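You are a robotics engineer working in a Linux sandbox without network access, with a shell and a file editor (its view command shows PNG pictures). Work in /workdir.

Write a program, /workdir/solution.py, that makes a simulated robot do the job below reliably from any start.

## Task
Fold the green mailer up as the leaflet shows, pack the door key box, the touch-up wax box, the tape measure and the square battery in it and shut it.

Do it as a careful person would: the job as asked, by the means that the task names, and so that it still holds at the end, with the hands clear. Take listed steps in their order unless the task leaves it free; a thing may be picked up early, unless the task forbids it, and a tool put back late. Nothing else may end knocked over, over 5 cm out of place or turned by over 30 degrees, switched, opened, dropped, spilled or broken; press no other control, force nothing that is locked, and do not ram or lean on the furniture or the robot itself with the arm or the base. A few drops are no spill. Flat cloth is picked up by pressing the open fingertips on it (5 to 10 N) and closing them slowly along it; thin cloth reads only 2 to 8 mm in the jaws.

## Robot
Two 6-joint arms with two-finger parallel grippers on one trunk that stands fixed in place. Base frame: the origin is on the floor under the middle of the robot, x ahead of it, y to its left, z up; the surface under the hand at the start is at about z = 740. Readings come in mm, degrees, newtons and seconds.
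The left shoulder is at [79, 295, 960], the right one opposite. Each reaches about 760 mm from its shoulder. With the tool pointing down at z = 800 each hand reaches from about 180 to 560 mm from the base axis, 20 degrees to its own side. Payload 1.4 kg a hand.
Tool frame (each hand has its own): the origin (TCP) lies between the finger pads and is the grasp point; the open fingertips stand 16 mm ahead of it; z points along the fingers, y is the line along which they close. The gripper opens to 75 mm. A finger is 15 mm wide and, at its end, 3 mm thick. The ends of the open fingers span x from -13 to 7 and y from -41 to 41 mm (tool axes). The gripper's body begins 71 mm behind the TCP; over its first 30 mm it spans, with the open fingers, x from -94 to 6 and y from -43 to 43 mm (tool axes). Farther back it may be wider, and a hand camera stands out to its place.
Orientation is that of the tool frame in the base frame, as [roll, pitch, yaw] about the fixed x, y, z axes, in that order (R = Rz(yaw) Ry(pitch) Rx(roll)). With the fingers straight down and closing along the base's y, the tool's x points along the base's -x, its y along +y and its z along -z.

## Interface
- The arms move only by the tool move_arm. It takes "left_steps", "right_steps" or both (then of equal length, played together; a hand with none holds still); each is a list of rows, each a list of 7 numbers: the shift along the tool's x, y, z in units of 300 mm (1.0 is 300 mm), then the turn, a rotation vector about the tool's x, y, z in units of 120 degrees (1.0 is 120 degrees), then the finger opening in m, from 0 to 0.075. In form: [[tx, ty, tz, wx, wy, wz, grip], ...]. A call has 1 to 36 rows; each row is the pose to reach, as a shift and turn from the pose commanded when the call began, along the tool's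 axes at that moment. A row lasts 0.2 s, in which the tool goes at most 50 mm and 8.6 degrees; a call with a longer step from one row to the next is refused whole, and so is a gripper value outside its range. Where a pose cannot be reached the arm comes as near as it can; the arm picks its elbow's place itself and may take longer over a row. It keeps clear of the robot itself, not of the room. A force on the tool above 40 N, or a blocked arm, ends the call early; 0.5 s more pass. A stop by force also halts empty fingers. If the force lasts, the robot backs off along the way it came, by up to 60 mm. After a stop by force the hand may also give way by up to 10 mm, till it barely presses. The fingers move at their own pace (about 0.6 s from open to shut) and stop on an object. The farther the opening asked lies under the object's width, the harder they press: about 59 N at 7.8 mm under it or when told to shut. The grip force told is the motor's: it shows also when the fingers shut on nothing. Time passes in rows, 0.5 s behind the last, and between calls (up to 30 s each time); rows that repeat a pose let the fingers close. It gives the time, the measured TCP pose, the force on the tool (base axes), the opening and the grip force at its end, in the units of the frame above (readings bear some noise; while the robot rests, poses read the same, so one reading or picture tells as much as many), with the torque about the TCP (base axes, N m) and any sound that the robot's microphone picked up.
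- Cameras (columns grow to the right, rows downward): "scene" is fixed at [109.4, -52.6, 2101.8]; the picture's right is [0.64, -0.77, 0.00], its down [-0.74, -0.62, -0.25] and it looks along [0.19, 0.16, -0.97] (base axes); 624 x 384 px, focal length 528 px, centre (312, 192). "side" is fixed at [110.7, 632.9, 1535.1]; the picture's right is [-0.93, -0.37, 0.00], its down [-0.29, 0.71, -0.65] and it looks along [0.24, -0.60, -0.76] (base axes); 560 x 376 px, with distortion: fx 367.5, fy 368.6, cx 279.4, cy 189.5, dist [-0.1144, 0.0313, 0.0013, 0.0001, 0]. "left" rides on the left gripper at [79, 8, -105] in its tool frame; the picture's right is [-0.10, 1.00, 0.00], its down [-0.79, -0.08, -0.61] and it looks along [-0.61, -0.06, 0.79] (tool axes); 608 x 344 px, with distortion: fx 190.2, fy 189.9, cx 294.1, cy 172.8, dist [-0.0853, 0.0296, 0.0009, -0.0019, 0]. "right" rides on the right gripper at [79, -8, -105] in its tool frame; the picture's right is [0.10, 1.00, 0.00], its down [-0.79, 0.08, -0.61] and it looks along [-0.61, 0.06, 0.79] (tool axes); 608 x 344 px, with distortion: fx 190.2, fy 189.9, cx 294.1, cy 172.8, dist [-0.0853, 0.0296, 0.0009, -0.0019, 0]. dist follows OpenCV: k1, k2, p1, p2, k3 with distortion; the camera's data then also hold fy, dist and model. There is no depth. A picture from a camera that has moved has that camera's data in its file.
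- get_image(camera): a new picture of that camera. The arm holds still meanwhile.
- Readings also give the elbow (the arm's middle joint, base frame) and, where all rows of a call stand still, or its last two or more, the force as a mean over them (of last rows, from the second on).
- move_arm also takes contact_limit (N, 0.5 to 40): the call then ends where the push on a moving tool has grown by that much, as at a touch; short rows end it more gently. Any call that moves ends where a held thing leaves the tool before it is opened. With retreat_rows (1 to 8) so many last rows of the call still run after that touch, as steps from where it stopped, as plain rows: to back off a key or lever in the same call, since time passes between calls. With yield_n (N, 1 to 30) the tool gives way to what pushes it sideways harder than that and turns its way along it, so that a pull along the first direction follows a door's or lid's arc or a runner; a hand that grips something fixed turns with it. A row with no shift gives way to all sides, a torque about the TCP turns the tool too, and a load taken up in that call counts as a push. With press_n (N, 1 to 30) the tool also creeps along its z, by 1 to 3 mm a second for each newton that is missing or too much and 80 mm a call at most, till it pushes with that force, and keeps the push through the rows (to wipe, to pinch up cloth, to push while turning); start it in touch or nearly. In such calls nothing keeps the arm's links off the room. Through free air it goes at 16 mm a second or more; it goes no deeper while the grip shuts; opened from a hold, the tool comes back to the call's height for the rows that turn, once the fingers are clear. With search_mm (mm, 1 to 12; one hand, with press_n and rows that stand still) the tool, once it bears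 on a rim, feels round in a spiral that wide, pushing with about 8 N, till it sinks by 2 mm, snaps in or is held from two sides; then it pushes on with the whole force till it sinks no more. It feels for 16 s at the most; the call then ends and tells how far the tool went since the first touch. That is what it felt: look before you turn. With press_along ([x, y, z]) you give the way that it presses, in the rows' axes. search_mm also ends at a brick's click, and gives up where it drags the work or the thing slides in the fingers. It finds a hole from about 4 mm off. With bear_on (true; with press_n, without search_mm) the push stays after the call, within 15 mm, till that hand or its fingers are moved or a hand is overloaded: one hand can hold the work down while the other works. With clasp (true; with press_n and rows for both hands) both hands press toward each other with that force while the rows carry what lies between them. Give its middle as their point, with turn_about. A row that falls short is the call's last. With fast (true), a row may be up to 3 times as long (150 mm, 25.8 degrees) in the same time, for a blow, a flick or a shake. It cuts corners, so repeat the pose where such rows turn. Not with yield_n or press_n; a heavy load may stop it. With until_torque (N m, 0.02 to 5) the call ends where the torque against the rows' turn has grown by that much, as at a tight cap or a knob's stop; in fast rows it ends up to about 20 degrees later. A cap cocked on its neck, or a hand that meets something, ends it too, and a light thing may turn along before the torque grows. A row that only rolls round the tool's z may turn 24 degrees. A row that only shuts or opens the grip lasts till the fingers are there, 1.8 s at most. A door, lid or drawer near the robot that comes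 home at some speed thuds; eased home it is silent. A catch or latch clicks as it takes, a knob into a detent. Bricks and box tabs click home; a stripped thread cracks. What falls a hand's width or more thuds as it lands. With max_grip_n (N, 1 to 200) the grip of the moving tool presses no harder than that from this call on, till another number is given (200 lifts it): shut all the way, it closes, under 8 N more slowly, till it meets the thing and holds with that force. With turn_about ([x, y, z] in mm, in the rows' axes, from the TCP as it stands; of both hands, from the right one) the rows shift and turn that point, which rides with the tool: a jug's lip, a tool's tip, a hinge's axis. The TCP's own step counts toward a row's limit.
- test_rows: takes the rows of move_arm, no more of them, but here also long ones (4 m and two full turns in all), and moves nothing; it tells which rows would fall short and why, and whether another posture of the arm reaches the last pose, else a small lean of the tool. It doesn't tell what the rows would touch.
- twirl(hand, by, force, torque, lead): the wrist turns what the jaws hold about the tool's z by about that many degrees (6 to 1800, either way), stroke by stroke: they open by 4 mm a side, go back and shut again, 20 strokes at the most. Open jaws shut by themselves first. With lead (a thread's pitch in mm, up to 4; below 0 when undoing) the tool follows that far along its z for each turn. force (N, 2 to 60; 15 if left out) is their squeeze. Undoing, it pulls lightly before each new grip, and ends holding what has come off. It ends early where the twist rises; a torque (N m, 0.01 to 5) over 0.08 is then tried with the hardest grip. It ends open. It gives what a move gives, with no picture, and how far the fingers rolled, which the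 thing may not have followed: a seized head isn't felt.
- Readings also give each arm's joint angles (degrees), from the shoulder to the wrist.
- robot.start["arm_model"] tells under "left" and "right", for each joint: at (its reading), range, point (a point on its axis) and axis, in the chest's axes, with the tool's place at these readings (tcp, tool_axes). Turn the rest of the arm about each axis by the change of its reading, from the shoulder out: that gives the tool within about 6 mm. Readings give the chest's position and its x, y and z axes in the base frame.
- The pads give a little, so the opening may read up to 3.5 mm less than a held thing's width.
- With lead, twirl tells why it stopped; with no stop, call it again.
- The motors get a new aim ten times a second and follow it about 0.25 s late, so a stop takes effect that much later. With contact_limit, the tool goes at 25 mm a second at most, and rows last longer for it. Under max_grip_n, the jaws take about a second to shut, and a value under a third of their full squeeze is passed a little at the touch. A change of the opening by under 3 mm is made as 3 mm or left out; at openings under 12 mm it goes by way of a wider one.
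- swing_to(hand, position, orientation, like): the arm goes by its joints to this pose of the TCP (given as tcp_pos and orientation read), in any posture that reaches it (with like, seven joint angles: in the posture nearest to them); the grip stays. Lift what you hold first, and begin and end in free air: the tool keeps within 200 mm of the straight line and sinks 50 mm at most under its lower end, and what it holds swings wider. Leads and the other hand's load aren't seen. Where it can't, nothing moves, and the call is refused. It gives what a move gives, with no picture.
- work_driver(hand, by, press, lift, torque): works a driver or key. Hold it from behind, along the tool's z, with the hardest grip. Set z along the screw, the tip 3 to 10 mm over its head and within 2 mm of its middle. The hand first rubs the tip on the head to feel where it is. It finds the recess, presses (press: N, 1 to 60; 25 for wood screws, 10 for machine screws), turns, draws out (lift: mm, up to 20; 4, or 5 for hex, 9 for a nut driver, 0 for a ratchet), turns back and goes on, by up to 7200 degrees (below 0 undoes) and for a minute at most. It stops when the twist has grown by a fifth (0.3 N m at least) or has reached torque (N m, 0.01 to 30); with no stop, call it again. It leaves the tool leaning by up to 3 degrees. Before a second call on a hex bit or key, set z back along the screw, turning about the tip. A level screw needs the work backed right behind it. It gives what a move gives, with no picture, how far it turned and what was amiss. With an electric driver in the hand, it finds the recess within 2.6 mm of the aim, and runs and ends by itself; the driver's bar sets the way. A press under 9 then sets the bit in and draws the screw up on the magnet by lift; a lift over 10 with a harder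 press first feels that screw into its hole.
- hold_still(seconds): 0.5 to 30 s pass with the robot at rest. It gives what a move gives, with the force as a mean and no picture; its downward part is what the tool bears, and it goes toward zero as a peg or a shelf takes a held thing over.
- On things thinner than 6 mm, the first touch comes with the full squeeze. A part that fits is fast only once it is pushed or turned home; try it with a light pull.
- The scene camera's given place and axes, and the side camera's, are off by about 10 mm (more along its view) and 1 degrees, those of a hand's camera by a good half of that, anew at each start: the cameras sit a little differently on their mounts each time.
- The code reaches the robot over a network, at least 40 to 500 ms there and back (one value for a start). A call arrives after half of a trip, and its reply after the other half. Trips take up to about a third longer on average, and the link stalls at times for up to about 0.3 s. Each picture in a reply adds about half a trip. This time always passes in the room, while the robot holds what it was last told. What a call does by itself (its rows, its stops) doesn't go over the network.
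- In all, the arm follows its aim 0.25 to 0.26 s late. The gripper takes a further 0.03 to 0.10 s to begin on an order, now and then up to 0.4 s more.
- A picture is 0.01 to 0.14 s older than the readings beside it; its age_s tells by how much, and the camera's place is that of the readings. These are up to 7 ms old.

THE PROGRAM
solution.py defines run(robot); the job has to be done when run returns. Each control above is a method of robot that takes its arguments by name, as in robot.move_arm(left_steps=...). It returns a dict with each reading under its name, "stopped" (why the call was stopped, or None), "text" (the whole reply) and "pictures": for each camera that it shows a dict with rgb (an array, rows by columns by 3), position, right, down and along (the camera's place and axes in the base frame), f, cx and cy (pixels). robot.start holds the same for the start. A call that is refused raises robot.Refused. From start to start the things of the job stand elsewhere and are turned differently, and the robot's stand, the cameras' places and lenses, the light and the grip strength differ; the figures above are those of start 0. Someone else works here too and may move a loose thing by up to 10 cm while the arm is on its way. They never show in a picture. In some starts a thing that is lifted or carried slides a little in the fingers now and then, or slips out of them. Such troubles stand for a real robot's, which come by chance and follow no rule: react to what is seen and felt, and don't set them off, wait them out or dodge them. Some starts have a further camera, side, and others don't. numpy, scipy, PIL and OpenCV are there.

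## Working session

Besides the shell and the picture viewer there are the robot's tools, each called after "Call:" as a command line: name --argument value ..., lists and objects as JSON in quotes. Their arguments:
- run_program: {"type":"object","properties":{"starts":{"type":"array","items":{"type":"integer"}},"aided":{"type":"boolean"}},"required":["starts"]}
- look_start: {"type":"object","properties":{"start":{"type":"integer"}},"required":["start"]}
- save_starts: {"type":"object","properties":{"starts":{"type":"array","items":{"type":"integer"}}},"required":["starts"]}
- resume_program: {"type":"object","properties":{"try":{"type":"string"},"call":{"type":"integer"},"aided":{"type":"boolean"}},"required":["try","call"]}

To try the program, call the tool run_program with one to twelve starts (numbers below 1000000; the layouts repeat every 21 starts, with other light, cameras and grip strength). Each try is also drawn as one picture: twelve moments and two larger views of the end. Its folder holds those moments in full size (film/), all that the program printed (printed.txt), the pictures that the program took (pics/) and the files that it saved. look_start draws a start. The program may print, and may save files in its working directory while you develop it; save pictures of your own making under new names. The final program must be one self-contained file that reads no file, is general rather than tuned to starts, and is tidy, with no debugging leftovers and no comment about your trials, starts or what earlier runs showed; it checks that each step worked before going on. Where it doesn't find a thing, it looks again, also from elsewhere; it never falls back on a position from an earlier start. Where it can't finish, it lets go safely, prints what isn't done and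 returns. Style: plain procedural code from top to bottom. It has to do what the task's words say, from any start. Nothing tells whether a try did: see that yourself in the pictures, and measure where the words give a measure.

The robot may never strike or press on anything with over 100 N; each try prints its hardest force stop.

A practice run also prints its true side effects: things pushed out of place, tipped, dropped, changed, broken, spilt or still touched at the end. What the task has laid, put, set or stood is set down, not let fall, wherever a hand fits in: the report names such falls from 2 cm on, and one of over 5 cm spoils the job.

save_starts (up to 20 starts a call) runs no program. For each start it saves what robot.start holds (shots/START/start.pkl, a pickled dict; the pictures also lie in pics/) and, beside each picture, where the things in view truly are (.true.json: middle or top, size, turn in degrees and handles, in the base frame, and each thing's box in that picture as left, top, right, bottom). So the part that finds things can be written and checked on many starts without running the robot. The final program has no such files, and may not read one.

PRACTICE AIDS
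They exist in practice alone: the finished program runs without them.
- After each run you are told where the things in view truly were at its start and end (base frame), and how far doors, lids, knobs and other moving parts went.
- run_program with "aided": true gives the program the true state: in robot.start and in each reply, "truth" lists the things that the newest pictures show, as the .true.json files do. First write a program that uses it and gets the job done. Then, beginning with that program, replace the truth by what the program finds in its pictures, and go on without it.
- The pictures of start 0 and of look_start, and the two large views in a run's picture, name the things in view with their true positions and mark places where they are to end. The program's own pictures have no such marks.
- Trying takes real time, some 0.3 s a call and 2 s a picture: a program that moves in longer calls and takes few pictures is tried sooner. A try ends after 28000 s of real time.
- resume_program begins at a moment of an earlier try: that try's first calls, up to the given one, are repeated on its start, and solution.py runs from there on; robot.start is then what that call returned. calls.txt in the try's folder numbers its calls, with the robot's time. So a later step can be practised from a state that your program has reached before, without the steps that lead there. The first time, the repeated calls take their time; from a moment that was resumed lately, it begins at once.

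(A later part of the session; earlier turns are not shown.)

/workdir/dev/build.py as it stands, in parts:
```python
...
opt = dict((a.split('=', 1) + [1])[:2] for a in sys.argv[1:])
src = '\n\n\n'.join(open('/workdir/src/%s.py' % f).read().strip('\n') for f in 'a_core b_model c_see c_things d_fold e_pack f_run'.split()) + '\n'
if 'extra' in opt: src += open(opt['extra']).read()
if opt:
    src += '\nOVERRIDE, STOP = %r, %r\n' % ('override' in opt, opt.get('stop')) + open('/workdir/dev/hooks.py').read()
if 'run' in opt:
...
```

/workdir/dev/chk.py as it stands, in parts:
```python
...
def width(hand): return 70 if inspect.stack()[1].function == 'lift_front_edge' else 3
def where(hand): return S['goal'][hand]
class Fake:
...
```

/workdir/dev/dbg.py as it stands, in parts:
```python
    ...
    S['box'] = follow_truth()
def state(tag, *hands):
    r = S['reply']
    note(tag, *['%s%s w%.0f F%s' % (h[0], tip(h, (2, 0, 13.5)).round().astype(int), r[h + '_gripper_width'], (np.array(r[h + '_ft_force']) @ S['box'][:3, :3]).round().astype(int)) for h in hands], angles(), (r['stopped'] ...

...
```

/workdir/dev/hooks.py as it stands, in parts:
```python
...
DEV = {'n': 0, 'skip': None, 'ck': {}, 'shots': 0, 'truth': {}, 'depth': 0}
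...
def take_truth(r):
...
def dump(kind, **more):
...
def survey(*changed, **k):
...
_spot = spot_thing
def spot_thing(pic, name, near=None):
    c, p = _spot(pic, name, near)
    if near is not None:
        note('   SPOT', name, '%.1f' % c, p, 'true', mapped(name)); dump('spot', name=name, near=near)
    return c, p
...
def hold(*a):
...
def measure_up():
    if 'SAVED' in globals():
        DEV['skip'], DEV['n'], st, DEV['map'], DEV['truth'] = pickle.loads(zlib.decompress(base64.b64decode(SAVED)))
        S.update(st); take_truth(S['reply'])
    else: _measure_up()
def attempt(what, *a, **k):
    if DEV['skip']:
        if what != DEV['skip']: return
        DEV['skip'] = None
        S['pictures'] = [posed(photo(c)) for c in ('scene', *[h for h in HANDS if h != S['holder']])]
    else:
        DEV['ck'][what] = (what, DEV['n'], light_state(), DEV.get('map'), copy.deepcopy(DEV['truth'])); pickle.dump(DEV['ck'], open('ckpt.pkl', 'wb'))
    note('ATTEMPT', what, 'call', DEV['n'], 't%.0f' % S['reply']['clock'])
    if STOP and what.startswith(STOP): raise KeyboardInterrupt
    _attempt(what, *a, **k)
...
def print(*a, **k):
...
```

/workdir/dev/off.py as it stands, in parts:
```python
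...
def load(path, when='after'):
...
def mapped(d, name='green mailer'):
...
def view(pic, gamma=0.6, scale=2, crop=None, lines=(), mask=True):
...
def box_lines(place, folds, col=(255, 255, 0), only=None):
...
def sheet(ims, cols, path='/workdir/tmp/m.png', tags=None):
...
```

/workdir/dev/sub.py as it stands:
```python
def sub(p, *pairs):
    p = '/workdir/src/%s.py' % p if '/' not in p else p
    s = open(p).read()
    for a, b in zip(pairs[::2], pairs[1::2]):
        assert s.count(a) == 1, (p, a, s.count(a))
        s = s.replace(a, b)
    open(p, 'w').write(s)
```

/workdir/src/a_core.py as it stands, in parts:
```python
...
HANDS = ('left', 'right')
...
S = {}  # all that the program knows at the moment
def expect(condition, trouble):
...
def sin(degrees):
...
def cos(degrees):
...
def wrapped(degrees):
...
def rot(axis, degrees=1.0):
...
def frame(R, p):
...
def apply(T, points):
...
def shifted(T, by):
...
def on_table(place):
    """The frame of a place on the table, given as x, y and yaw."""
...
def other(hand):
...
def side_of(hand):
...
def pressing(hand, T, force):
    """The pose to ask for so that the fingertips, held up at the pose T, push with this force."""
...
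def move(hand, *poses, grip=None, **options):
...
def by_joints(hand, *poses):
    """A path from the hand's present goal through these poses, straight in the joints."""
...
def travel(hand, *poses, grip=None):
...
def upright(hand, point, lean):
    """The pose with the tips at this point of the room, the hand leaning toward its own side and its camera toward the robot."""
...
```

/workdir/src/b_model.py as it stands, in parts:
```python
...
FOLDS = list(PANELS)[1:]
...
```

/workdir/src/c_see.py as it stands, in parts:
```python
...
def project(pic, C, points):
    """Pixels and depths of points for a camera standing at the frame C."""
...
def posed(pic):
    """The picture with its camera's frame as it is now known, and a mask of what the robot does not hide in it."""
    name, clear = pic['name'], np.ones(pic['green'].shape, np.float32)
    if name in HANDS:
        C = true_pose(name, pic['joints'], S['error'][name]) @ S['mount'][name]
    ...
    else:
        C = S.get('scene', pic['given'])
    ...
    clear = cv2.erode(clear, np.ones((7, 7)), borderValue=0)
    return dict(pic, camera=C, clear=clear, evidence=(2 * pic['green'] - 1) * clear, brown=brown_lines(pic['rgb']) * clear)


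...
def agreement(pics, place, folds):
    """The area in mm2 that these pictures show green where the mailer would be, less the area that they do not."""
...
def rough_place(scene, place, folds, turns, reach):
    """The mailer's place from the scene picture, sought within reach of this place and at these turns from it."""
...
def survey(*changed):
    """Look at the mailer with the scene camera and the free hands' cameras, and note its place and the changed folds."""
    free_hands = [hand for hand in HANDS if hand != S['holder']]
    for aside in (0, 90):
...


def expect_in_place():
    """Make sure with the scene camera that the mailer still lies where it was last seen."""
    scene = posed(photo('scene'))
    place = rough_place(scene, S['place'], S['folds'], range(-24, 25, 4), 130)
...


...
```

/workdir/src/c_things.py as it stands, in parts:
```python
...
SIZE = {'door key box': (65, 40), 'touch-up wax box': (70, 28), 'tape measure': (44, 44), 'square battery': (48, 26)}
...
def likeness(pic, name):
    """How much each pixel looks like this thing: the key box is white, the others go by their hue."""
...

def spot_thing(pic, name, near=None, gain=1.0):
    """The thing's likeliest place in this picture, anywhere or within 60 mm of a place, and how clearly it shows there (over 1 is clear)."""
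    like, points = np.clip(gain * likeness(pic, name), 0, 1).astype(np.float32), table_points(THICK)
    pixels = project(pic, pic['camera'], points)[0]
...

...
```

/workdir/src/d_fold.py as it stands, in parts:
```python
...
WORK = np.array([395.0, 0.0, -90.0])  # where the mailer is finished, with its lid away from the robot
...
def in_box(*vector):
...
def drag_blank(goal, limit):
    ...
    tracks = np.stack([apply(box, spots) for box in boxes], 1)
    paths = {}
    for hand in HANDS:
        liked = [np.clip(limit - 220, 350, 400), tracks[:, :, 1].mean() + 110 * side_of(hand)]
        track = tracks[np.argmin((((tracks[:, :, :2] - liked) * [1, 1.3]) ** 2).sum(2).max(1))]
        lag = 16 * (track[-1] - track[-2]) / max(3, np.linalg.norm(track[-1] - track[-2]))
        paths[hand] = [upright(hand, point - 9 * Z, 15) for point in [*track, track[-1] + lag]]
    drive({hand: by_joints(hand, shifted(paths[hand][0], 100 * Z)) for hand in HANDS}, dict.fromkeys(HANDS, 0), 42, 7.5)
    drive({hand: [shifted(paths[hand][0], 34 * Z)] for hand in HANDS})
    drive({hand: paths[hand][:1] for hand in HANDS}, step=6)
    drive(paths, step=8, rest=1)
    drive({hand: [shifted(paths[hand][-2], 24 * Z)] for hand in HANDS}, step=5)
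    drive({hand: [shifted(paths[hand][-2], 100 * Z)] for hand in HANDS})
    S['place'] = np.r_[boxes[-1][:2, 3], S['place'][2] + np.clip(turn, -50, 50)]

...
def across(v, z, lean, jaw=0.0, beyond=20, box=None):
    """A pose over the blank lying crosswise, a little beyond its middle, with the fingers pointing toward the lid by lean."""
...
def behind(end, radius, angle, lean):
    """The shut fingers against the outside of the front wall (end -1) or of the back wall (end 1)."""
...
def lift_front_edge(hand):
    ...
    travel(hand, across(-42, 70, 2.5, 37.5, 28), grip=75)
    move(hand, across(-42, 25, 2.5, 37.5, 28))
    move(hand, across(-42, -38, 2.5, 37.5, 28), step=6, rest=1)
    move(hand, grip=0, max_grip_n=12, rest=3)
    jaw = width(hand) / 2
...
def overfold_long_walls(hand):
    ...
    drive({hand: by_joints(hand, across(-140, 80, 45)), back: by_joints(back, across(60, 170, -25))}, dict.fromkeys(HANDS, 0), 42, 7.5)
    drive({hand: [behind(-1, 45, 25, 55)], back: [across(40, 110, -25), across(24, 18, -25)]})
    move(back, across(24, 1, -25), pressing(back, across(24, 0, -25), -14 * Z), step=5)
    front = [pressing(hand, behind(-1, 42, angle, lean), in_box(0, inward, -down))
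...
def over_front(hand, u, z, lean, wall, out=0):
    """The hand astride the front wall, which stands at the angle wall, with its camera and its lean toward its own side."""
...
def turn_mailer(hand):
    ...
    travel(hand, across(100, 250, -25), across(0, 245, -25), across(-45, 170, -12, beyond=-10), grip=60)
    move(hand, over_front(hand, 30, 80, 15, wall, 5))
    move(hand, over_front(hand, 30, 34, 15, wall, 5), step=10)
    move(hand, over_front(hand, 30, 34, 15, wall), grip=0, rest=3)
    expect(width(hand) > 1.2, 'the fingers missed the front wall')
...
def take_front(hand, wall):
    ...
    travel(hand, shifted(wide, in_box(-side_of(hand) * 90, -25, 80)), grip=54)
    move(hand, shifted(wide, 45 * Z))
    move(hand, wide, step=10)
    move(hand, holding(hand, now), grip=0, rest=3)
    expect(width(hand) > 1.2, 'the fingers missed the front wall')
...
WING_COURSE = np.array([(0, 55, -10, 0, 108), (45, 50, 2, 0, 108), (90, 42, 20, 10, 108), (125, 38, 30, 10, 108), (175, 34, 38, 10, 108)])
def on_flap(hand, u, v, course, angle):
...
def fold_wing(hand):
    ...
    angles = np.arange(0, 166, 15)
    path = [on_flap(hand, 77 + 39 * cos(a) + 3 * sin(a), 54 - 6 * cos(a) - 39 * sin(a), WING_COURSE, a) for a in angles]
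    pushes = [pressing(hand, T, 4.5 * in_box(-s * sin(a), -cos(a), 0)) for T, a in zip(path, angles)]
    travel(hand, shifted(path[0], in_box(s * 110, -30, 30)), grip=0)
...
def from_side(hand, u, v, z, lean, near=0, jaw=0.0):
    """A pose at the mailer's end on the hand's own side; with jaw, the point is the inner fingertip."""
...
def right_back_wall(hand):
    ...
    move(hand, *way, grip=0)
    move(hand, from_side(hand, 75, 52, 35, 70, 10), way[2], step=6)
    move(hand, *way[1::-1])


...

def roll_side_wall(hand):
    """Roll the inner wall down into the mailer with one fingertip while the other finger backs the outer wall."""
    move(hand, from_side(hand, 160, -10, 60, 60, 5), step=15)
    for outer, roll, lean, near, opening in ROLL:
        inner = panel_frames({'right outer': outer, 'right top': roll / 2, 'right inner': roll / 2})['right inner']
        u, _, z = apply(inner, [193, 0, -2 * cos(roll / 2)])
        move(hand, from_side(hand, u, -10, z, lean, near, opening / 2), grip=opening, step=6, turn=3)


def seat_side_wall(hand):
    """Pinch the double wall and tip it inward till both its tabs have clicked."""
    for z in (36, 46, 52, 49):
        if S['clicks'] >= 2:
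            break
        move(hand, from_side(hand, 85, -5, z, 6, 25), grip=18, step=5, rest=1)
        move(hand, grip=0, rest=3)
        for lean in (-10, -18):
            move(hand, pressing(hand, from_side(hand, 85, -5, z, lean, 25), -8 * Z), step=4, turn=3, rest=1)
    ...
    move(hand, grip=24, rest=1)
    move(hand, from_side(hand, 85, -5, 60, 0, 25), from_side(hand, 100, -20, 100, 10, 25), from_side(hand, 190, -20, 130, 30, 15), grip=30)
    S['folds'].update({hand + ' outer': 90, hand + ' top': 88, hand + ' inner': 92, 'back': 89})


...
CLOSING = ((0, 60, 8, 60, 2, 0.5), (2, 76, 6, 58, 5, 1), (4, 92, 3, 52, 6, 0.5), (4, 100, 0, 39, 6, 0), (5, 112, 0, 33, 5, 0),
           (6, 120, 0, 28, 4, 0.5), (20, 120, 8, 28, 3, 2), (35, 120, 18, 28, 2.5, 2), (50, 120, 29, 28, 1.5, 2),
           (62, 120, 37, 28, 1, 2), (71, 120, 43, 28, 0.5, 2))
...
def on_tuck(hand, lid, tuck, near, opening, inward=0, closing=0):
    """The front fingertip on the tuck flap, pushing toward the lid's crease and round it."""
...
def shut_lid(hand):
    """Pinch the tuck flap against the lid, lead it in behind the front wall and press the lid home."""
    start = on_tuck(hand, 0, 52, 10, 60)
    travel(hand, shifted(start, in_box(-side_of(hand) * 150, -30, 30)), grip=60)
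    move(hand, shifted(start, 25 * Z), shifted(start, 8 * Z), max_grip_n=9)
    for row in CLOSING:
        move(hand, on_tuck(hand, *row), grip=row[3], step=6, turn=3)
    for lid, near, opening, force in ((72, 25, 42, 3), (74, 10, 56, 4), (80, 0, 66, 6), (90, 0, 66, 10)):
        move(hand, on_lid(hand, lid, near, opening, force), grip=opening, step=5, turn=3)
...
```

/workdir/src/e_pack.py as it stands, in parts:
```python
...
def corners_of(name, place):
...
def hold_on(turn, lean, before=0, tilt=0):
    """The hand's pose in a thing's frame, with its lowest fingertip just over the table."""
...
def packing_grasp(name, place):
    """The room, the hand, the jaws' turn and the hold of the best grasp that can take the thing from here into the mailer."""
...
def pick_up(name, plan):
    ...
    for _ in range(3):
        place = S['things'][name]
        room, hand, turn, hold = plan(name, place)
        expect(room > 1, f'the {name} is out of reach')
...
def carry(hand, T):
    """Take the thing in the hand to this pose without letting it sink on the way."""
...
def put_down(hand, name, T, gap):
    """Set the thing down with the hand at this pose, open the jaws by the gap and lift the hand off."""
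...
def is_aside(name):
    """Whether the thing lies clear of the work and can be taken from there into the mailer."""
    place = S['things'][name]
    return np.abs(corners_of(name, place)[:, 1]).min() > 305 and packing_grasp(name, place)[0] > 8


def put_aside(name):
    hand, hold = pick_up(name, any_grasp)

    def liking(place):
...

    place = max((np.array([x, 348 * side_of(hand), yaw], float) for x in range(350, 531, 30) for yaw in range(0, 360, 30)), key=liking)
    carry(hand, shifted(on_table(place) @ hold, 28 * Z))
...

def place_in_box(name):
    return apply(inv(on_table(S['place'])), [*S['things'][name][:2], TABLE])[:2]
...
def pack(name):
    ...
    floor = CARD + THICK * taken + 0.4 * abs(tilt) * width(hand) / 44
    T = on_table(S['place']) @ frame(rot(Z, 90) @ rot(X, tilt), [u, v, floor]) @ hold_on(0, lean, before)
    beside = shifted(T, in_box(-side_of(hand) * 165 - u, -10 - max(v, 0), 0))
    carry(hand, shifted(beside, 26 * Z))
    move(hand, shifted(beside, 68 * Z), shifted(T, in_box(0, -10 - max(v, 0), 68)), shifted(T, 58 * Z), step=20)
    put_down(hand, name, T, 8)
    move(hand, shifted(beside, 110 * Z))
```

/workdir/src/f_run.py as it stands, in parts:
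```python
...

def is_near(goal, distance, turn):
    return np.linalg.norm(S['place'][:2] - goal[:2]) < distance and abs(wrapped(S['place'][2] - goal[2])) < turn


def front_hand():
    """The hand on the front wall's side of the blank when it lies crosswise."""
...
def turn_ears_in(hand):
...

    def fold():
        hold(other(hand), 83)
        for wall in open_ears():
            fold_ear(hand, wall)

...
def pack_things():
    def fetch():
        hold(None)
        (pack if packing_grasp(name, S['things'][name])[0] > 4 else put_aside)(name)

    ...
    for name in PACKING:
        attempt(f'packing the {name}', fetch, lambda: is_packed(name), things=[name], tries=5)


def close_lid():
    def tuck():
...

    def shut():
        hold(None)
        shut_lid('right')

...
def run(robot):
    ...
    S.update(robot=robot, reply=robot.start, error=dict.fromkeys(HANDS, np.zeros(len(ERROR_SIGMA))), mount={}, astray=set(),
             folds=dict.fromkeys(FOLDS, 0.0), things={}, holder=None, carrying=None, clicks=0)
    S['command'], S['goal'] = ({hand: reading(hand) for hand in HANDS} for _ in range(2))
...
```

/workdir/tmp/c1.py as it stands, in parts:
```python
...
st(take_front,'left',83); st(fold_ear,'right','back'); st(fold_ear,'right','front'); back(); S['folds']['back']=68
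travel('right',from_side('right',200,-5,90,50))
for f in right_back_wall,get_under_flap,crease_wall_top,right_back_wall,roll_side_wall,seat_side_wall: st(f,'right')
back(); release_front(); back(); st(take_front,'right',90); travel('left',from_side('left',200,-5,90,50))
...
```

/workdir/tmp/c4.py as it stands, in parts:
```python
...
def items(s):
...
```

```bash
cd /workdir; python3 - <<'EOF'
exec(open('dev/sub.py').read())
sub('c_things', "def spot_thing(pic, name, near=None, gain=1.0):", "def spot_thing(pic, name, near=None):",
 "np.clip(gain * likeness(pic, name), 0, 1)", "np.clip((1 if near is None else 2) * likeness(pic, name), 0, 1)")
sub('c_see', "if hand != S['holder']]", "if hand not in (S['holder'], S['carrying'])]")
sub('d_fold',
'''    paths = {}
    for hand in HANDS:
''', '''    paths, pulls = {}, {}
    for hand in HANDS:
''',
'''        lag = 16 * (track[-1] - track[-2]) / max(3, np.linalg.norm(track[-1] - track[-2]))
        paths[hand] = [upright(hand, point - 9 * Z, 15) for point in [*track, track[-1] + lag]]
    drive({hand: by_joints(hand, shifted(paths[hand][0], 100 * Z)) for hand in HANDS}, dict.fromkeys(HANDS, 0), 42, 7.5)
    drive({hand: [shifted(paths[hand][0], 34 * Z)] for hand in HANDS})
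    drive({hand: paths[hand][:1] for hand in HANDS}, step=6)
    drive(paths, step=8, rest=1)
    drive({hand: [shifted(paths[hand][-2], 24 * Z)] for hand in HANDS}, step=5)
    drive({hand: [shifted(paths[hand][-2], 100 * Z)] for hand in HANDS})
''', '''        ways = [way / max(1.5, np.linalg.norm(way)) for way in np.diff(track, axis=0, prepend=track[:1])]
        paths[hand] = [upright(hand, point, 15) for point in track]
        pulls[hand] = [pressing(hand, shifted(T, 7 * way), 4 * way - 8 * Z) for T, way in zip(paths[hand], ways)]
    drive({hand: by_joints(hand, shifted(paths[hand][0], 90 * Z)) for hand in HANDS}, dict.fromkeys(HANDS, 0), 42, 7.5)
    drive({hand: [shifted(paths[hand][0], 22 * Z)] for hand in HANDS})
    expect_in_place()
    drive({hand: [paths[hand][0], pulls[hand][0]] for hand in HANDS}, step=6)
    drive(pulls, step=8, rest=1)
    drive({hand: [pressing(hand, paths[hand][-1], -6 * Z), shifted(paths[hand][-1], 15 * Z)] for hand in HANDS}, step=7)
    drive({hand: [shifted(paths[hand][-1], 90 * Z)] for hand in HANDS})
''',
'''    move(hand, across(-42, 25, 2.5, 37.5, 28))
''', '''    move(hand, across(-42, 25, 2.5, 37.5, 28))
    expect_in_place()
''',
'''    drive({hand: [behind(-1, 45, 25, 55)], back: [across(40, 110, -25), across(24, 18, -25)]})
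''', '''    expect_in_place()
    drive({hand: [behind(-1, 45, 25, 55)], back: [across(40, 110, -25), across(24, 18, -25)]})
''',
'''    move(hand, over_front(hand, 30, 80, 15, wall, 5))
''', '''    move(hand, over_front(hand, 30, 80, 15, wall, 5))
    expect_in_place()
''',
'''    move(hand, shifted(wide, 45 * Z))
''', '''    move(hand, shifted(wide, 45 * Z))
    expect_in_place()
''',
'''    path = [on_flap(hand, 77 + 39 * cos(a) + 3 * sin(a), 54 - 6 * cos(a) - 39 * sin(a), WING_COURSE, a) for a in angles]
''', '''    radii = np.interp(angles, [0, 45, 100, 150], [38, 31, 31, 36])
    path = [on_flap(hand, 77 + r * cos(a) + 3 * sin(a), 54 - 6 * cos(a) - r * sin(a), WING_COURSE, a) for a, r in zip(angles, radii)]
''',
'''    move(hand, from_side(hand, 75, 52, 35, 70, 10), way[2], step=6)
    move(hand, *way[1::-1])
''', '''    move(hand, pressing(hand, from_side(hand, 75, 57, 35, 70, 10), in_box(0, -4, 0)), step=6, rest=5)
    move(hand, way[2], step=10)
    move(hand, *way[1::-1])
''',
'''    move(hand, from_side(hand, 85, -5, 60, 0, 25), from_side(hand, 100, -20, 100, 10, 25), from_side(hand, 190, -20, 130, 30, 15), grip=30)
    S['folds'].update({hand + ' outer': 90, hand + ' top': 88, hand + ' inner': 92, 'back': 89})
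''', '''    move(hand, from_side(hand, 85, -5, 60, 0, 25), from_side(hand, 100, -15, 100, 10, 25), grip=30)
    S['folds'].update({hand + ' outer': 90, hand + ' top': 90, hand + ' inner': 90, 'back': 88})


def press_side_wall(hand):
    """Lay the shut fingers across the double wall and press it fully down."""
    low = from_side(hand, 66, -5, 60, 82, 10)
    move(hand, from_side(hand, 100, -10, 100, 50, 15), shifted(low, 22 * Z), grip=0, turn=7)
    move(hand, low, pressing(hand, low, -14 * Z), step=6, rest=3)
    move(hand, shifted(low, 22 * Z), from_side(hand, 170, -20, 110, 55, 10), step=15)
''',
'''    start = on_tuck(hand, 0, 52, 10, 60)
''', '''    ajar = S['folds']['lid'] * (S['folds']['lid'] > 15)
    start = on_tuck(hand, ajar, max(52, S['folds']['tuck']), 10 + 0.58 * ajar, 60)
''',
'''    move(hand, shifted(start, 25 * Z), shifted(start, 8 * Z), max_grip_n=9)
    for row in CLOSING:
        move(hand, on_tuck(hand, *row), grip=row[3], step=6, turn=3)
''', '''    move(hand, shifted(start, 25 * Z), max_grip_n=9)
    expect_in_place()
    move(hand, shifted(start, 8 * Z))
    for lid, tuck, near, opening, *push in CLOSING:
        move(hand, on_tuck(hand, max(lid, ajar), tuck, near + 0.58 * max(0, ajar - lid), opening, *push), grip=opening, step=6, turn=3)
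''')
sub('e_pack',
'''    return np.abs(corners_of(name, place)[:, 1]).min() > 305 and packing_grasp(name, place)[0] > 8
''', '''    return np.abs(corners_of(name, place)[:, 1]).min() > 303
''',
'''    """Whether the thing lies clear of the work and can be taken from there into the mailer."""
    place = S['things'][name]
''', '''    place = S['things'][name]
''',
'''def put_aside(name):
''', '''def put_aside(name):
    """Put the thing down clear of the work, turned so that it can be taken from there into the mailer."""
''',
"for x in range(350, 531, 30)", "for x in range(350, 511, 20)",
'''    T = on_table(S['place']) @ frame(rot(Z, 90) @ rot(X, tilt), [u, v, floor]) @ hold_on(0, lean, before)
    beside = shifted(T, in_box(-side_of(hand) * 165 - u, -10 - max(v, 0), 0))
    carry(hand, shifted(beside, 26 * Z))
    move(hand, shifted(beside, 68 * Z), shifted(T, in_box(0, -10 - max(v, 0), 68)), shifted(T, 58 * Z), step=20)
    put_down(hand, name, T, 8)
    move(hand, shifted(beside, 110 * Z))
''', '''

    def holding_at(u, v, z):
        return on_table(S['place']) @ frame(rot(Z, 90) @ rot(X, tilt), [u, v, z]) @ hold_on(0, lean, before)

    out, near = -side_of(hand), min(v, -6)
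    carry(hand, holding_at(280 * out, near, 30))
    survey()
    expect(is_near(WORK, 60, 15), 'the mailer has been moved')
    move(hand, holding_at(170 * out, near, 30), holding_at(160 * out, near, 72), holding_at(u, near, 72), holding_at(u, v, floor + 55), step=20)
    put_down(hand, name, holding_at(u, v, floor), 8)
    move(hand, holding_at(170 * out, near, 115))
'''.replace('\n\n    def', '\n    def', 1),
'''def place_in_box(name):''', '''def is_near(goal, distance, turn):
    return np.linalg.norm(S['place'][:2] - goal[:2]) < distance and abs(wrapped(S['place'][2] - goal[2])) < turn


def place_in_box(name):''')
sub('f_run',
'''def is_near(goal, distance, turn):
    return np.linalg.norm(S['place'][:2] - goal[:2]) < distance and abs(wrapped(S['place'][2] - goal[2])) < turn


''', '''def leave_at_work():
    """Let the mailer stand free at the working place."""
    if not is_near(WORK, 30, 8):
        hold('right', 90)
    hold(None)


''',
'''    def fold():
        hold(other(hand))
        leaning = S['folds'][other(hand) + ' outer'] < 45
''', '''    def standing():
        return S['folds'][hand + ' outer'] > 80 and S['folds'][hand + ' top'] + S['folds'][hand + ' inner'] > 160

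    def roll():
        leaning = S['folds'][other(hand) + ' outer'] < 45
''',
'''        roll_side_wall(hand)
        seat_side_wall(hand)

    def latched():
        return S['folds'][hand + ' outer'] > 80 and S['folds'][hand + ' top'] + S['folds'][hand + ' inner'] > 160

    attempt(f'closing the {hand} side wall', fold, latched, ['back', hand + ' outer', hand + ' top', hand + ' inner'])
''', '''        roll_side_wall(hand)

    def fold():
        hold(other(hand))
        if standing():
            travel(hand, from_side(hand, 100, -15, 100, 10, 25), grip=30)
            move(hand, from_side(hand, 85, -5, 60, 0, 25))
        else:
            roll()
        seat_side_wall(hand)
        if S['clicks'] >= 2:
            press_side_wall(hand)

    S['clicks'], parts = 0, [hand + ' outer', hand + ' top', hand + ' inner']
    attempt(f'closing the {hand} side wall', fold, lambda: standing() and S['clicks'] >= 2, ['back', *parts])
    S['folds'].update(dict.fromkeys(parts, 90))
''',
'''    def fetch():
        hold(None)
''', '''    def fetch():
        leave_at_work()
''',
'''    def shut():
        hold(None)
''', '''    def shut():
        leave_at_work()
''')
sub('/workdir/dev/hooks.py', "def state", "def state") if False else None
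EOF
cat >> dev/hooks.py <<'EOF'
_in_place = expect_in_place
def expect_in_place():
    DEV['photos'] = []
    try: _in_place()
    finally: dump('check')
_drive = drive
def drive(paths, grips=None, step=25.0, turn=5.0, rest=0, **options):
    f = sys._getframe(1)
    while f.f_code.co_name in ('move', 'travel'): f = f.f_back
    n = max(map(len, paths.values()))
    if f.f_code.co_name in SPLIT and step < 10 and n > 3:
        for k in range(0, n, 2): _drive({h: p[k:k + 2] for h, p in paths.items()}, grips, step, turn, rest * (k + 2 >= n), **options)
    else: _drive(paths, grips, step, turn, rest, **options)
EOF
sed -i "s/OVERRIDE, STOP = %r, %r\\\\n' % ('override' in opt, opt.get('stop'))/OVERRIDE, STOP, SPLIT = %r, %r, %r\\\\n' % ('override' in opt, opt.get('stop'), opt.get('split', '').split(','))/" dev/build.py; grep OVERR dev/build.py
sed -i "s/^def where(hand): return S\['goal'\]\[hand\]/&\ndef expect_in_place(): pass\ndef survey(*a): pass/" dev/chk.py
sed -i "s/seat_side_wall: st/seat_side_wall,press_side_wall: st/; s/200,-5,90,50/200,-5,110,50/g" tmp/c1.py
python3 tmp/c1.py | grep -B1 "^  " | grep -v "^--" | cut -c1-200;  python3 tmp/c5.py | grep -v "^study\|put_down"; sed -n '/^def pack(/,$p' src/e_pack.py
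```

```text
    src += '\nOVERRIDE, STOP, SPLIT = %r, %r, %r\n' % ('override' in opt, opt.get('stop'), opt.get('split', '').split(',')) + open('/workdir/dev/hooks.py').read()
right_back_wall right
   right_back_wall:244 (7 rows): R body~leaf 8
   right_back_wall:247 (5 rows): R body~leaf 8
crease_wall_top right
   crease_wall_top:264 (17 rows): R body~table 1
right_back_wall right
   right_back_wall:244 (7 rows): R body~leaf 8
   right_back_wall:247 (5 rows): R body~leaf 8
seat_side_wall right
   seat_side_wall:285 (2 rows): pair 19
   seat_side_wall:285 (2 rows): pair 20
press_side_wall right
   press_side_wall:296 (7 rows): R body~table -12
   press_side_wall:297 (7 rows): R body~table 1
crease_wall_top left
   crease_wall_top:264 (17 rows): L body~table 1
seat_side_wall left
   seat_side_wall:285 (2 rows): pair 7
   seat_side_wall:286 (4 rows): pair 14
   seat_side_wall:285 (2 rows): pair 8
   seat_side_wall:286 (4 rows): pair 12
   seat_side_wall:285 (2 rows): pair 8
   seat_side_wall:286 (4 rows): pair 13
   seat_side_wall:285 (2 rows): pair 8
   seat_side_wall:286 (4 rows): pair 13
press_side_wall left
   press_side_wall:296 (7 rows): L body~table -12
   press_side_wall:297 (7 rows): L body~table 1
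crease_tuck left
   crease_tuck:323 (17 rows): L J3 3
   crease_tuck:324 (8 rows): L J3 3
door key box (np.float64(47.322863382871304), 'left', 0)
touch-up wax box (np.float64(25.555571106729673), 'left', 0)
tape measure (np.float64(40.22667929805519), 'right', 0)
square battery (np.float64(33.75821909103942), 'right', 270)
def pack(name):
    """Lift the thing over the side wall and set it on the mailer's floor, or on what has come to lie in its place."""
    u, v, _, before, lean, tilt = PACKING[name]
    hand, _ = pick_up(name, packing_grasp)
    taken = any(np.all(np.abs(place_in_box(thing) - [u, v]) < 22) for thing in S['things'] if thing != name)
    floor = CARD + THICK * taken + 0.4 * abs(tilt) * width(hand) / 44

    def holding_at(u, v, z):
        return on_table(S['place']) @ frame(rot(Z, 90) @ rot(X, tilt), [u, v, z]) @ hold_on(0, lean, before)

    out, near = -side_of(hand), min(v, -6)
    carry(hand, holding_at(280 * out, near, 30))
    survey()
    expect(is_near(WORK, 60, 15), 'the mailer has been moved')
    move(hand, holding_at(170 * out, near, 30), holding_at(160 * out, near, 72), holding_at(u, near, 72), holding_at(u, v, floor + 55), step=20)
    put_down(hand, name, holding_at(u, v, floor), 8)
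    move(hand, holding_at(170 * out, near, 115))
```

```bash
cd /workdir; python3 - <<'EOF'
exec(open('dev/sub.py').read())
sub('d_fold', "low = from_side(hand, 66, -5, 60, 82, 10)", "low = from_side(hand, 66, -5, 59, 80, 10)", "pressing(hand, low, -14 * Z), step=6, rest=3)", "pressing(hand, low, -12 * Z), step=6, rest=3)")
sub('e_pack', "taken = any(np.all(np.abs(place_in_box(thing) - [u, v]) < 22) for thing in S['things'] if thing != name)", "taken = any(np.all(np.abs(spot - [u, v]) < 22) for spot in S['packed'])")
sub('f_run', "things=[name], tries=5)\n", "things=[name], tries=5)\n        S['packed'].append(place_in_box(name))\n        del S['things'][name]\n", "things={}, holder", "things={}, packed=[], holder")
sub('/workdir/dev/hooks.py', "        S.update(st); take_truth(S['reply'])\n", "        S.update(st); take_truth(S['reply']); DEV['saved'] = copy.deepcopy(st); S['things'].update({n: np.zeros(3) for n in SIZE if n not in S['things']})\n",
 "        DEV['skip'] = None\n", "        DEV['skip'] = None; S.update(DEV['saved'])\n")
EOF
python3 dev/build.py dev split=fold_wing run=045_start11 at="left wing"
```

```text
resume 045_start11 call 389 folding the left wing
1681 lines
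```

Call:
resume_program --try "045_start11" --call 389 --aided true

```text
start 11: the program ran to its end; ended at 1080 s after 70 calls; force stops 0; side effects: none; picture: runs/046_start11/film.png
truly, at the start (base frame, mm): green mailer middle [469.0, 137.0, 741.0], turned 179.0 degrees; door key box middle [395.0, 387.0, 748.0], turned 0.0 degrees; green mailer inside top [469.0, 133.0, 743.0], turned 179.0 degrees; touch-up wax box middle [521.0, 399.0, 748.0], turned 165.0 degrees; tape measure middle [532.0, -152.0, 748.0], turned 99.0 degrees; square battery middle [340.0, -327.0, 748.0], turned -6.0 degrees; green mailer right front ear middle [362.0, 221.0, 741.0], turned to -0.0 degrees (shut 90.0, open 0.0); green mailer right inner wall middle [287.0, 140.0, 741.0], turned to 0.0 degrees (shut 90.0, open 0.0); green mailer right wall top middle [319.0, 140.0, 741.0], turned to 0.0 degrees (shut 90.0, open 0.0); green mailer right outer wall middle [351.0, 139.0, 741.0], turned to 0.0 degrees (shut 90.0, open 0.0); green mailer front wall middle [471.0, 219.0, 741.0], turned to -0.0 degrees (shut 90.0, open 0.0); green mailer right back ear middle [358.0, 57.0, 741.0], turned to 0.0 degrees (shut 90.0, open 0.0); green mailer back wall middle [467.0, 53.0, 741.0], turned to 0.0 degrees (shut 90.0, open 0.0); green mailer left front ear middle [579.0, 216.0, 741.0], turned to -0.0 degrees (shut 90.0, open 0.0); green mailer right lid wing middle [367.0, -26.0, 742.0], turned to -0.0 degrees (shut 90.0, open 0.0); green mailer left outer wall middle [586.0, 134.0, 741.0], turned to -0.0 degrees (shut 90.0, open 0.0)
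truly, at the end (base frame, mm): green mailer middle [388.0, 3.0, 741.0], turned -89.0 degrees; door key box middle [387.0, 48.0, 751.0], turned -2.0 degrees; green mailer inside top [392.0, 3.0, 743.0], turned -89.0 degrees; touch-up wax box middle [391.0, 3.0, 751.0], turned -179.0 degrees; tape measure middle [418.0, -57.0, 765.0], turned 31.0 degrees; square battery middle [365.0, -42.0, 751.0], turned -90.0 degrees; green mailer right lid wing middle [424.0, -70.0, 853.0], turned to 97.9 degrees (shut 90.0, open 0.0); green mailer left lid wing middle [423.0, 78.0, 853.0], turned to 97.9 degrees (shut 90.0, open 0.0); green mailer right wall top middle [389.0, -82.0, 799.0], turned to 91.7 degrees (shut 90.0, open 0.0); green mailer left wall top middle [387.0, 89.0, 800.0], turned to 88.1 degrees (shut 90.0, open 0.0); green mailer tuck flap middle [427.0, 4.0, 921.0], turned to 49.1 degrees (shut 90.0, open 0.0); green mailer right outer wall middle [389.0, -85.0, 771.0], turned to 89.5 degrees (shut 90.0, open 0.0); green mailer right inner wall middle [389.0, -78.0, 771.0], turned to 87.6 degrees (shut 90.0, open 0.0); green mailer left outer wall middle [387.0, 92.0, 771.0], turned to 89.5 degrees (shut 90.0, open 0.0); green mailer right back ear middle [420.0, -82.0, 769.0], turned to 89.5 degrees (shut 90.0, open 0.0); green mailer right front ear middle [358.0, -82.0, 769.0], turned to 89.5 degrees (shut 90.0, open 0.0)
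truly, parts that move: green mailer right front ear turns from 90 (shut) to 0 (open) degrees: -0 at the start, -1.6 to 172 on the way, 89.5 at the end; green mailer right inner wall turns from 90 (shut) to 0 (open) degrees: 0 at the start, 0 to 108 on the way, 87.6 at the end; green mailer right wall top turns from 90 (shut) to 0 (open) degrees: 0 at the start, -0.1 to 94.1 on the way, 91.7 at the end; green mailer right outer wall turns from 90 (shut) to 0 (open) degrees: 0 at the start, 0 to 90.7 on the way, 89.5 at the end; green mailer front wall turns from 90 (shut) to 0 (open) degrees: -0 at the start, -0 to 135.3 on the way, 89.2 at the end; green mailer right back ear turns from 90 (shut) to 0 (open) degrees: 0 at the start, -1 to 154.4 on the way, 89.5 at the end; green mailer back wall turns from 90 (shut) to 0 (open) degrees: 0 at the start, -0.1 to 142.7 on the way, 89.4 at the end; green mailer left front ear turns from 90 (shut) to 0 (open) degrees: -0 at the start, -1.6 to 172 on the way, 89.5 at the end
Trouble with shutting the lid: the mailer has been moved.
Trouble with shutting the lid: the mailer has been moved.
Trouble with shutting the lid: the mailer has been moved.
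Not done: shutting the lid failed. The mailer is not packed and shut.
```

```bash
cd /workdir; cat > dev/lg.sh <<'EOF'
#!/bin/bash
# lg.sh run [from-regex] [to-regex]: compact log
sed -n "/${2:-.}/,/${3:-^END}/p" /workdir/runs/$1*/log.txt | grep -v "stand_back\|find_things:\|calibrate:" | sed -E 's/ (Fr|Ba|[RL](FE|BE|O|T|I))=(8[89]|9[012])( |$)/ /g; s/ (Fr|Ba|[RL](FE|BE|O|T|I))=(8[89]|9[012])( |$)/ /g; s/^  //' | cut -c1-${W:-190}
EOF
chmod +x dev/lg.sh; dev/lg.sh 046 | grep -v "take_front\|release\|slide\|let_go"
cat > tmp/v4.py <<'EOF'
exec(open('/workdir/dev/off.py').read())
ims=[]
for pat in sys.argv[1:]:
  for f in sorted(glob.glob('runs/'+pat)):
    d=load(f); sc=posed(d['pics'][-1]); pl=rough_place(sc,S['place'],S['folds'],range(-24,25,4),130)
    print(f,S['place'],pl,mapped(d),agreement([sc],pl,S['folds']),agreement([sc],S['place'],S['folds']))
    ims.append(view(sc,scale=3,crop=(apply(on_table(S['place']),[0,10,50]),600,500),lines=box_lines(S['place'],S['folds'])+box_lines(pl,S['folds'],(255,0,0))))
sheet(ims[:4],2)
EOF
python3 tmp/v4.py '046*/check*'
```

```text
ATTEMPT folding the left wing call 391 t919
392 t925 fold_wing:6 l(-226,15,137) w0 F(1,2,1) box(393,4,-91) LFE=90 RI=87
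393 t927 fold_wing:7 l(-115,74,104) w0 F(-3,7,-3) box(393,4,-91) LBE=90 LT=88 RI=87
394 t931 fold_wing:8 l(-112,28,104) w0 F(-5,7,-2) box(393,4,-90) LBE=90 LW=32 LT=88 RI=87
395 t933 fold_wing:8 l(-96,14,106) w0 F(-4,6,-4) box(393,4,-90) LW=71 LT=88 RI=87 
396 t935 fold_wing:8 l(-79,11,110) w0 F(-3,4,-3) box(393,4,-90) LW=95 LT=88 RI=87 
397 t938 fold_wing:8 l(-62,21,114) w0 F(-2,5,-2) box(393,4,-90) LW=120 RI=87 
398 t940 fold_wing:8 l(-49,41,117) w0 F(0,4,-2) box(393,4,-91) Li=-4 Tu=49 LW=147 RI=87
399 t944 fold_wing:8 l(-44,62,122) w0 F(-3,-6,2) box(393,4,-91) Li=-9 Tu=49 LW=172 RI=87
400 t949 fold_wing:9 l(-175,13,124) w0 F(1,-1,-4) box(393,4,-91) RBE=90 LW=98 RI=87
SURVEY 403 (393,3,-90) err [-0.7 -1.1  0.4] Fr=87/90 Ba=87/89 Tu=45 RFE=83/90 LFE=80/90 RBE=90/90 LBE=80 LW=103 RO=93/90 RT=83/92 LT=75 RI=88/88 LI=94 cpu 1.2
ATTEMPT folding the right wing call 403 t953
SURVEY 410 (388,5,-91) err [-3.7  0.6 -0.7] Tu=45/49 RFE=83 LFE=80/90 LBE=80/90 LW=103/98 RO=93/90 LO=90/90 RT=83/92 LT=75/88 LI=94/91 cpu 1.1
SURVEY 419 (391,1,-91) err [-0.5  0.4 -0.8] Fr=88/90 Ba=88/89 Tu=45 RFE=83/90 LFE=80/90 LBE=80/90 LW=103/98 RO=93 LO=90/90 RT=83 LT=75/88 LI=94/91 cpu 0.6
420 t989 fold_wing:6 r(226,15,136) w0 F(-1,-1,2) box(391,1,-90) LFE=90 LW=98 
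421 t991 fold_wing:7 r(115,70,101) w0 F(0,3,-3) box(391,1,-90) LBE=90 LW=98 LI=91
422 t994 fold_wing:8 r(112,27,102) w0 F(4,8,-3) box(391,1,-90) LBE=90 RW=34 LT=88 
423 t997 fold_wing:8 r(96,14,105) w0 F(3,6,-2) box(391,1,-90) RW=70 LT=88 
424 t999 fold_wing:8 r(80,10,109) w0 F(2,5,-2) box(391,1,-90) RW=93 LT=88 
425 t1002 fold_wing:8 r(64,24,112) w0 F(1,5,-3) box(391,1,-90) RW=118 RI=88 
426 t1004 fold_wing:8 r(48,41,116) w0 F(0,3,-1) box(391,1,-90) Li=-4 Tu=49 RW=147 LI=91
427 t1008 fold_wing:8 r(44,63,118) w0 F(3,-6,2) box(391,1,-90) Li=-9 Tu=49 RW=172 LI=91
428 t1013 fold_wing:9 r(177,16,124) w0 F(-1,0,-3) box(391,1,-90) LBE=90 RW=98 LW=98 LI=91
SURVEY 431 (391,2,-90) err [ 0.1  1.3 -0.5] Fr=88/90 Ba=89/89 Tu=45 RFE=83/90 LFE=80/90 LBE=80/90 RW=91 LW=103/98 RO=93 LO=90/90 RT=83 LT=75/88 LI=94/91 cpu 1.1
ATTEMPT shutting the lid call 431 t1018
SURVEY 438 (386,1,-90) err [-3.7  1.  -0.4] Tu=45/49 RFE=83 LFE=80/90 LBE=80 RW=91/98 LW=103/98 RO=93/90 LO=90/90 RT=83/92 LT=75/88 RI=88/88 LI=94/91 cpu 1.1
439 t1036 shut_lid:4 r(155,23,224) w60 F(-1,7,2) box(390,0,-90) Tu=49 RW=98 LW=98 RI=88
440 t1038 shut_lid:5 r(3,52,219) w60 F(5,-6,-3) box(390,0,-90) Tu=49 RW=98 LW=98 RI=88
PRINT Trouble with shutting the lid: the mailer has been moved.
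SURVEY 445 (387,0,-90) err [-3.2  0.2 -0.3] Tu=46/49 RFE=83/90 LFE=80 RBE=90/90 LBE=80 RW=91/98 LW=103/98 RO=93/90 LO=90/90 RT=83/92 LT=75/88 RI=88/88 LI=94 cpu 1.7
446 t1053 shut_lid:4 r(156,22,224) w60 F(-1,6,3) box(390,0,-90) Tu=49 RW=98 LW=98 RI=88
447 t1055 shut_lid:5 r(5,50,221) w60 F(5,-7,-3) box(390,0,-90) Tu=49 RW=98 LW=98 RI=88
PRINT Trouble with shutting the lid: the mailer has been moved.
SURVEY 452 (387,1,-90) err [-2.9  0.5 -0.4] Tu=46/49 RFE=83/90 LFE=80 RBE=90/90 LBE=80 RW=91/98 LW=103/98 RO=93/90 LO=90/90 RT=83/92 LT=75/88 RI=88/88 LI=94 cpu 1.5
453 t1069 shut_lid:4 r(155,22,224) w60 F(-1,5,2) box(390,0,-90) Tu=49 RW=98 LW=98 RI=88
454 t1072 shut_lid:5 r(4,53,220) w60 F(5,-7,-3) box(390,0,-90) Tu=49 RW=98 LW=98 RI=88
PRINT Trouble with shutting the lid: the mailer has been moved.
SURVEY 459 (387,1,-90) err [-3.   0.6 -0.4] Tu=46/49 RFE=83/90 LFE=80 RBE=90/90 LBE=80 RW=91/98 LW=103/98 RO=93/90 LO=90/90 RT=83/92 LT=75/88 RI=88/88 LI=94 cpu 1.2
PRINT Not done: shutting the lid failed. The mailer is not packed and shut.
END t1078 calls 459
runs/046_start11/check_0413.pkl [387.6   4.6 -91.5] [393.5   6.2 -91.5] [391.2   4.1 -90.8] 7821.367393432089 6339.975126310979
runs/046_start11/check_0441.pkl [386.5   1.2 -90.2] [501.8  16.7 -74.2] [390.2   0.1 -89.8] 1987.9343630142378 -1424.0573076151113
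runs/046_start11/check_0448.pkl [386.9   0.3 -90.2] [506.3  15.6 -74.2] [390.2   0.1 -89.8] 1764.839278211179 -1362.9247610088134
runs/046_start11/check_0455.pkl [387.3   0.6 -90.2] [504.4  14.1 -74.2] [390.2   0.1 -89.8] 2048.1932658029255 -1179.3277248429752
```

View /workdir/tmp/m.png

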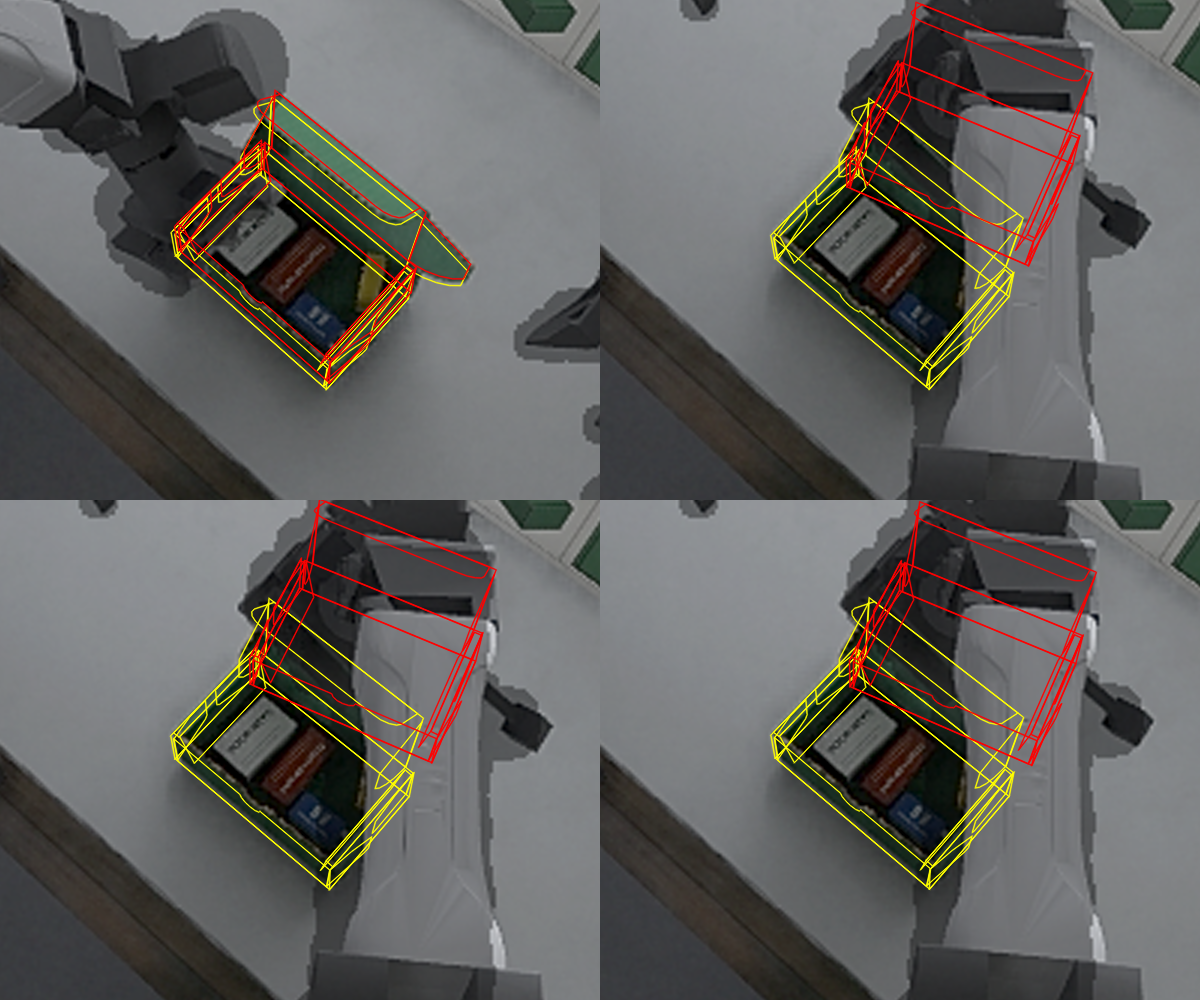

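```bash
cd /workdir; cat > tmp/v5.py <<'EOF'
exec(open('/workdir/dev/off.py').read())
ims=[];tags=[]
for f in sys.argv[1:]:
    d=load(glob.glob('runs/'+f+'*')[0]); pics=list(map(posed,d['pics'][-3:]))
    for k in range(3):
      for p in pics:
        c=apply(on_table(S['place']),[0,10,50]); sc=4 if p['name']=='scene' else 2
        q=[p,dict(p,rgb=np.repeat(255*p['green'][...,None],3,2)),dict(p,rgb=np.repeat(127.5*(1+p['evidence'][...,None]),3,2))][k]
        ims.append(view(q,gamma=1 if k else .6,scale=sc,crop=(c,500,440),mask=False,lines=box_lines(mapped(d),{**S['folds'],**{n:v for n,v in d['truth'].items() if n in FOLDS}}) if k==0 else []))
sheet(ims,3)
print(pics[0]['rgb'][tuple(project(pics[0],pics[0]['camera'],apply(on_table(S['place']),[[0,-54,30],[-80,0,30],[20,40,0],[0,-70,0],[0,-200,0]]))[0].round().astype(int).T[::-1])])
EOF
python3 tmp/v5.py 046_start11/survey_0438
```

```text
[[ 5. 12.  7.]
 [ 4. 12.  6.]
 [ 4.  7.  5.]
 [36. 38. 37.]
 [22. 18. 14.]]
```

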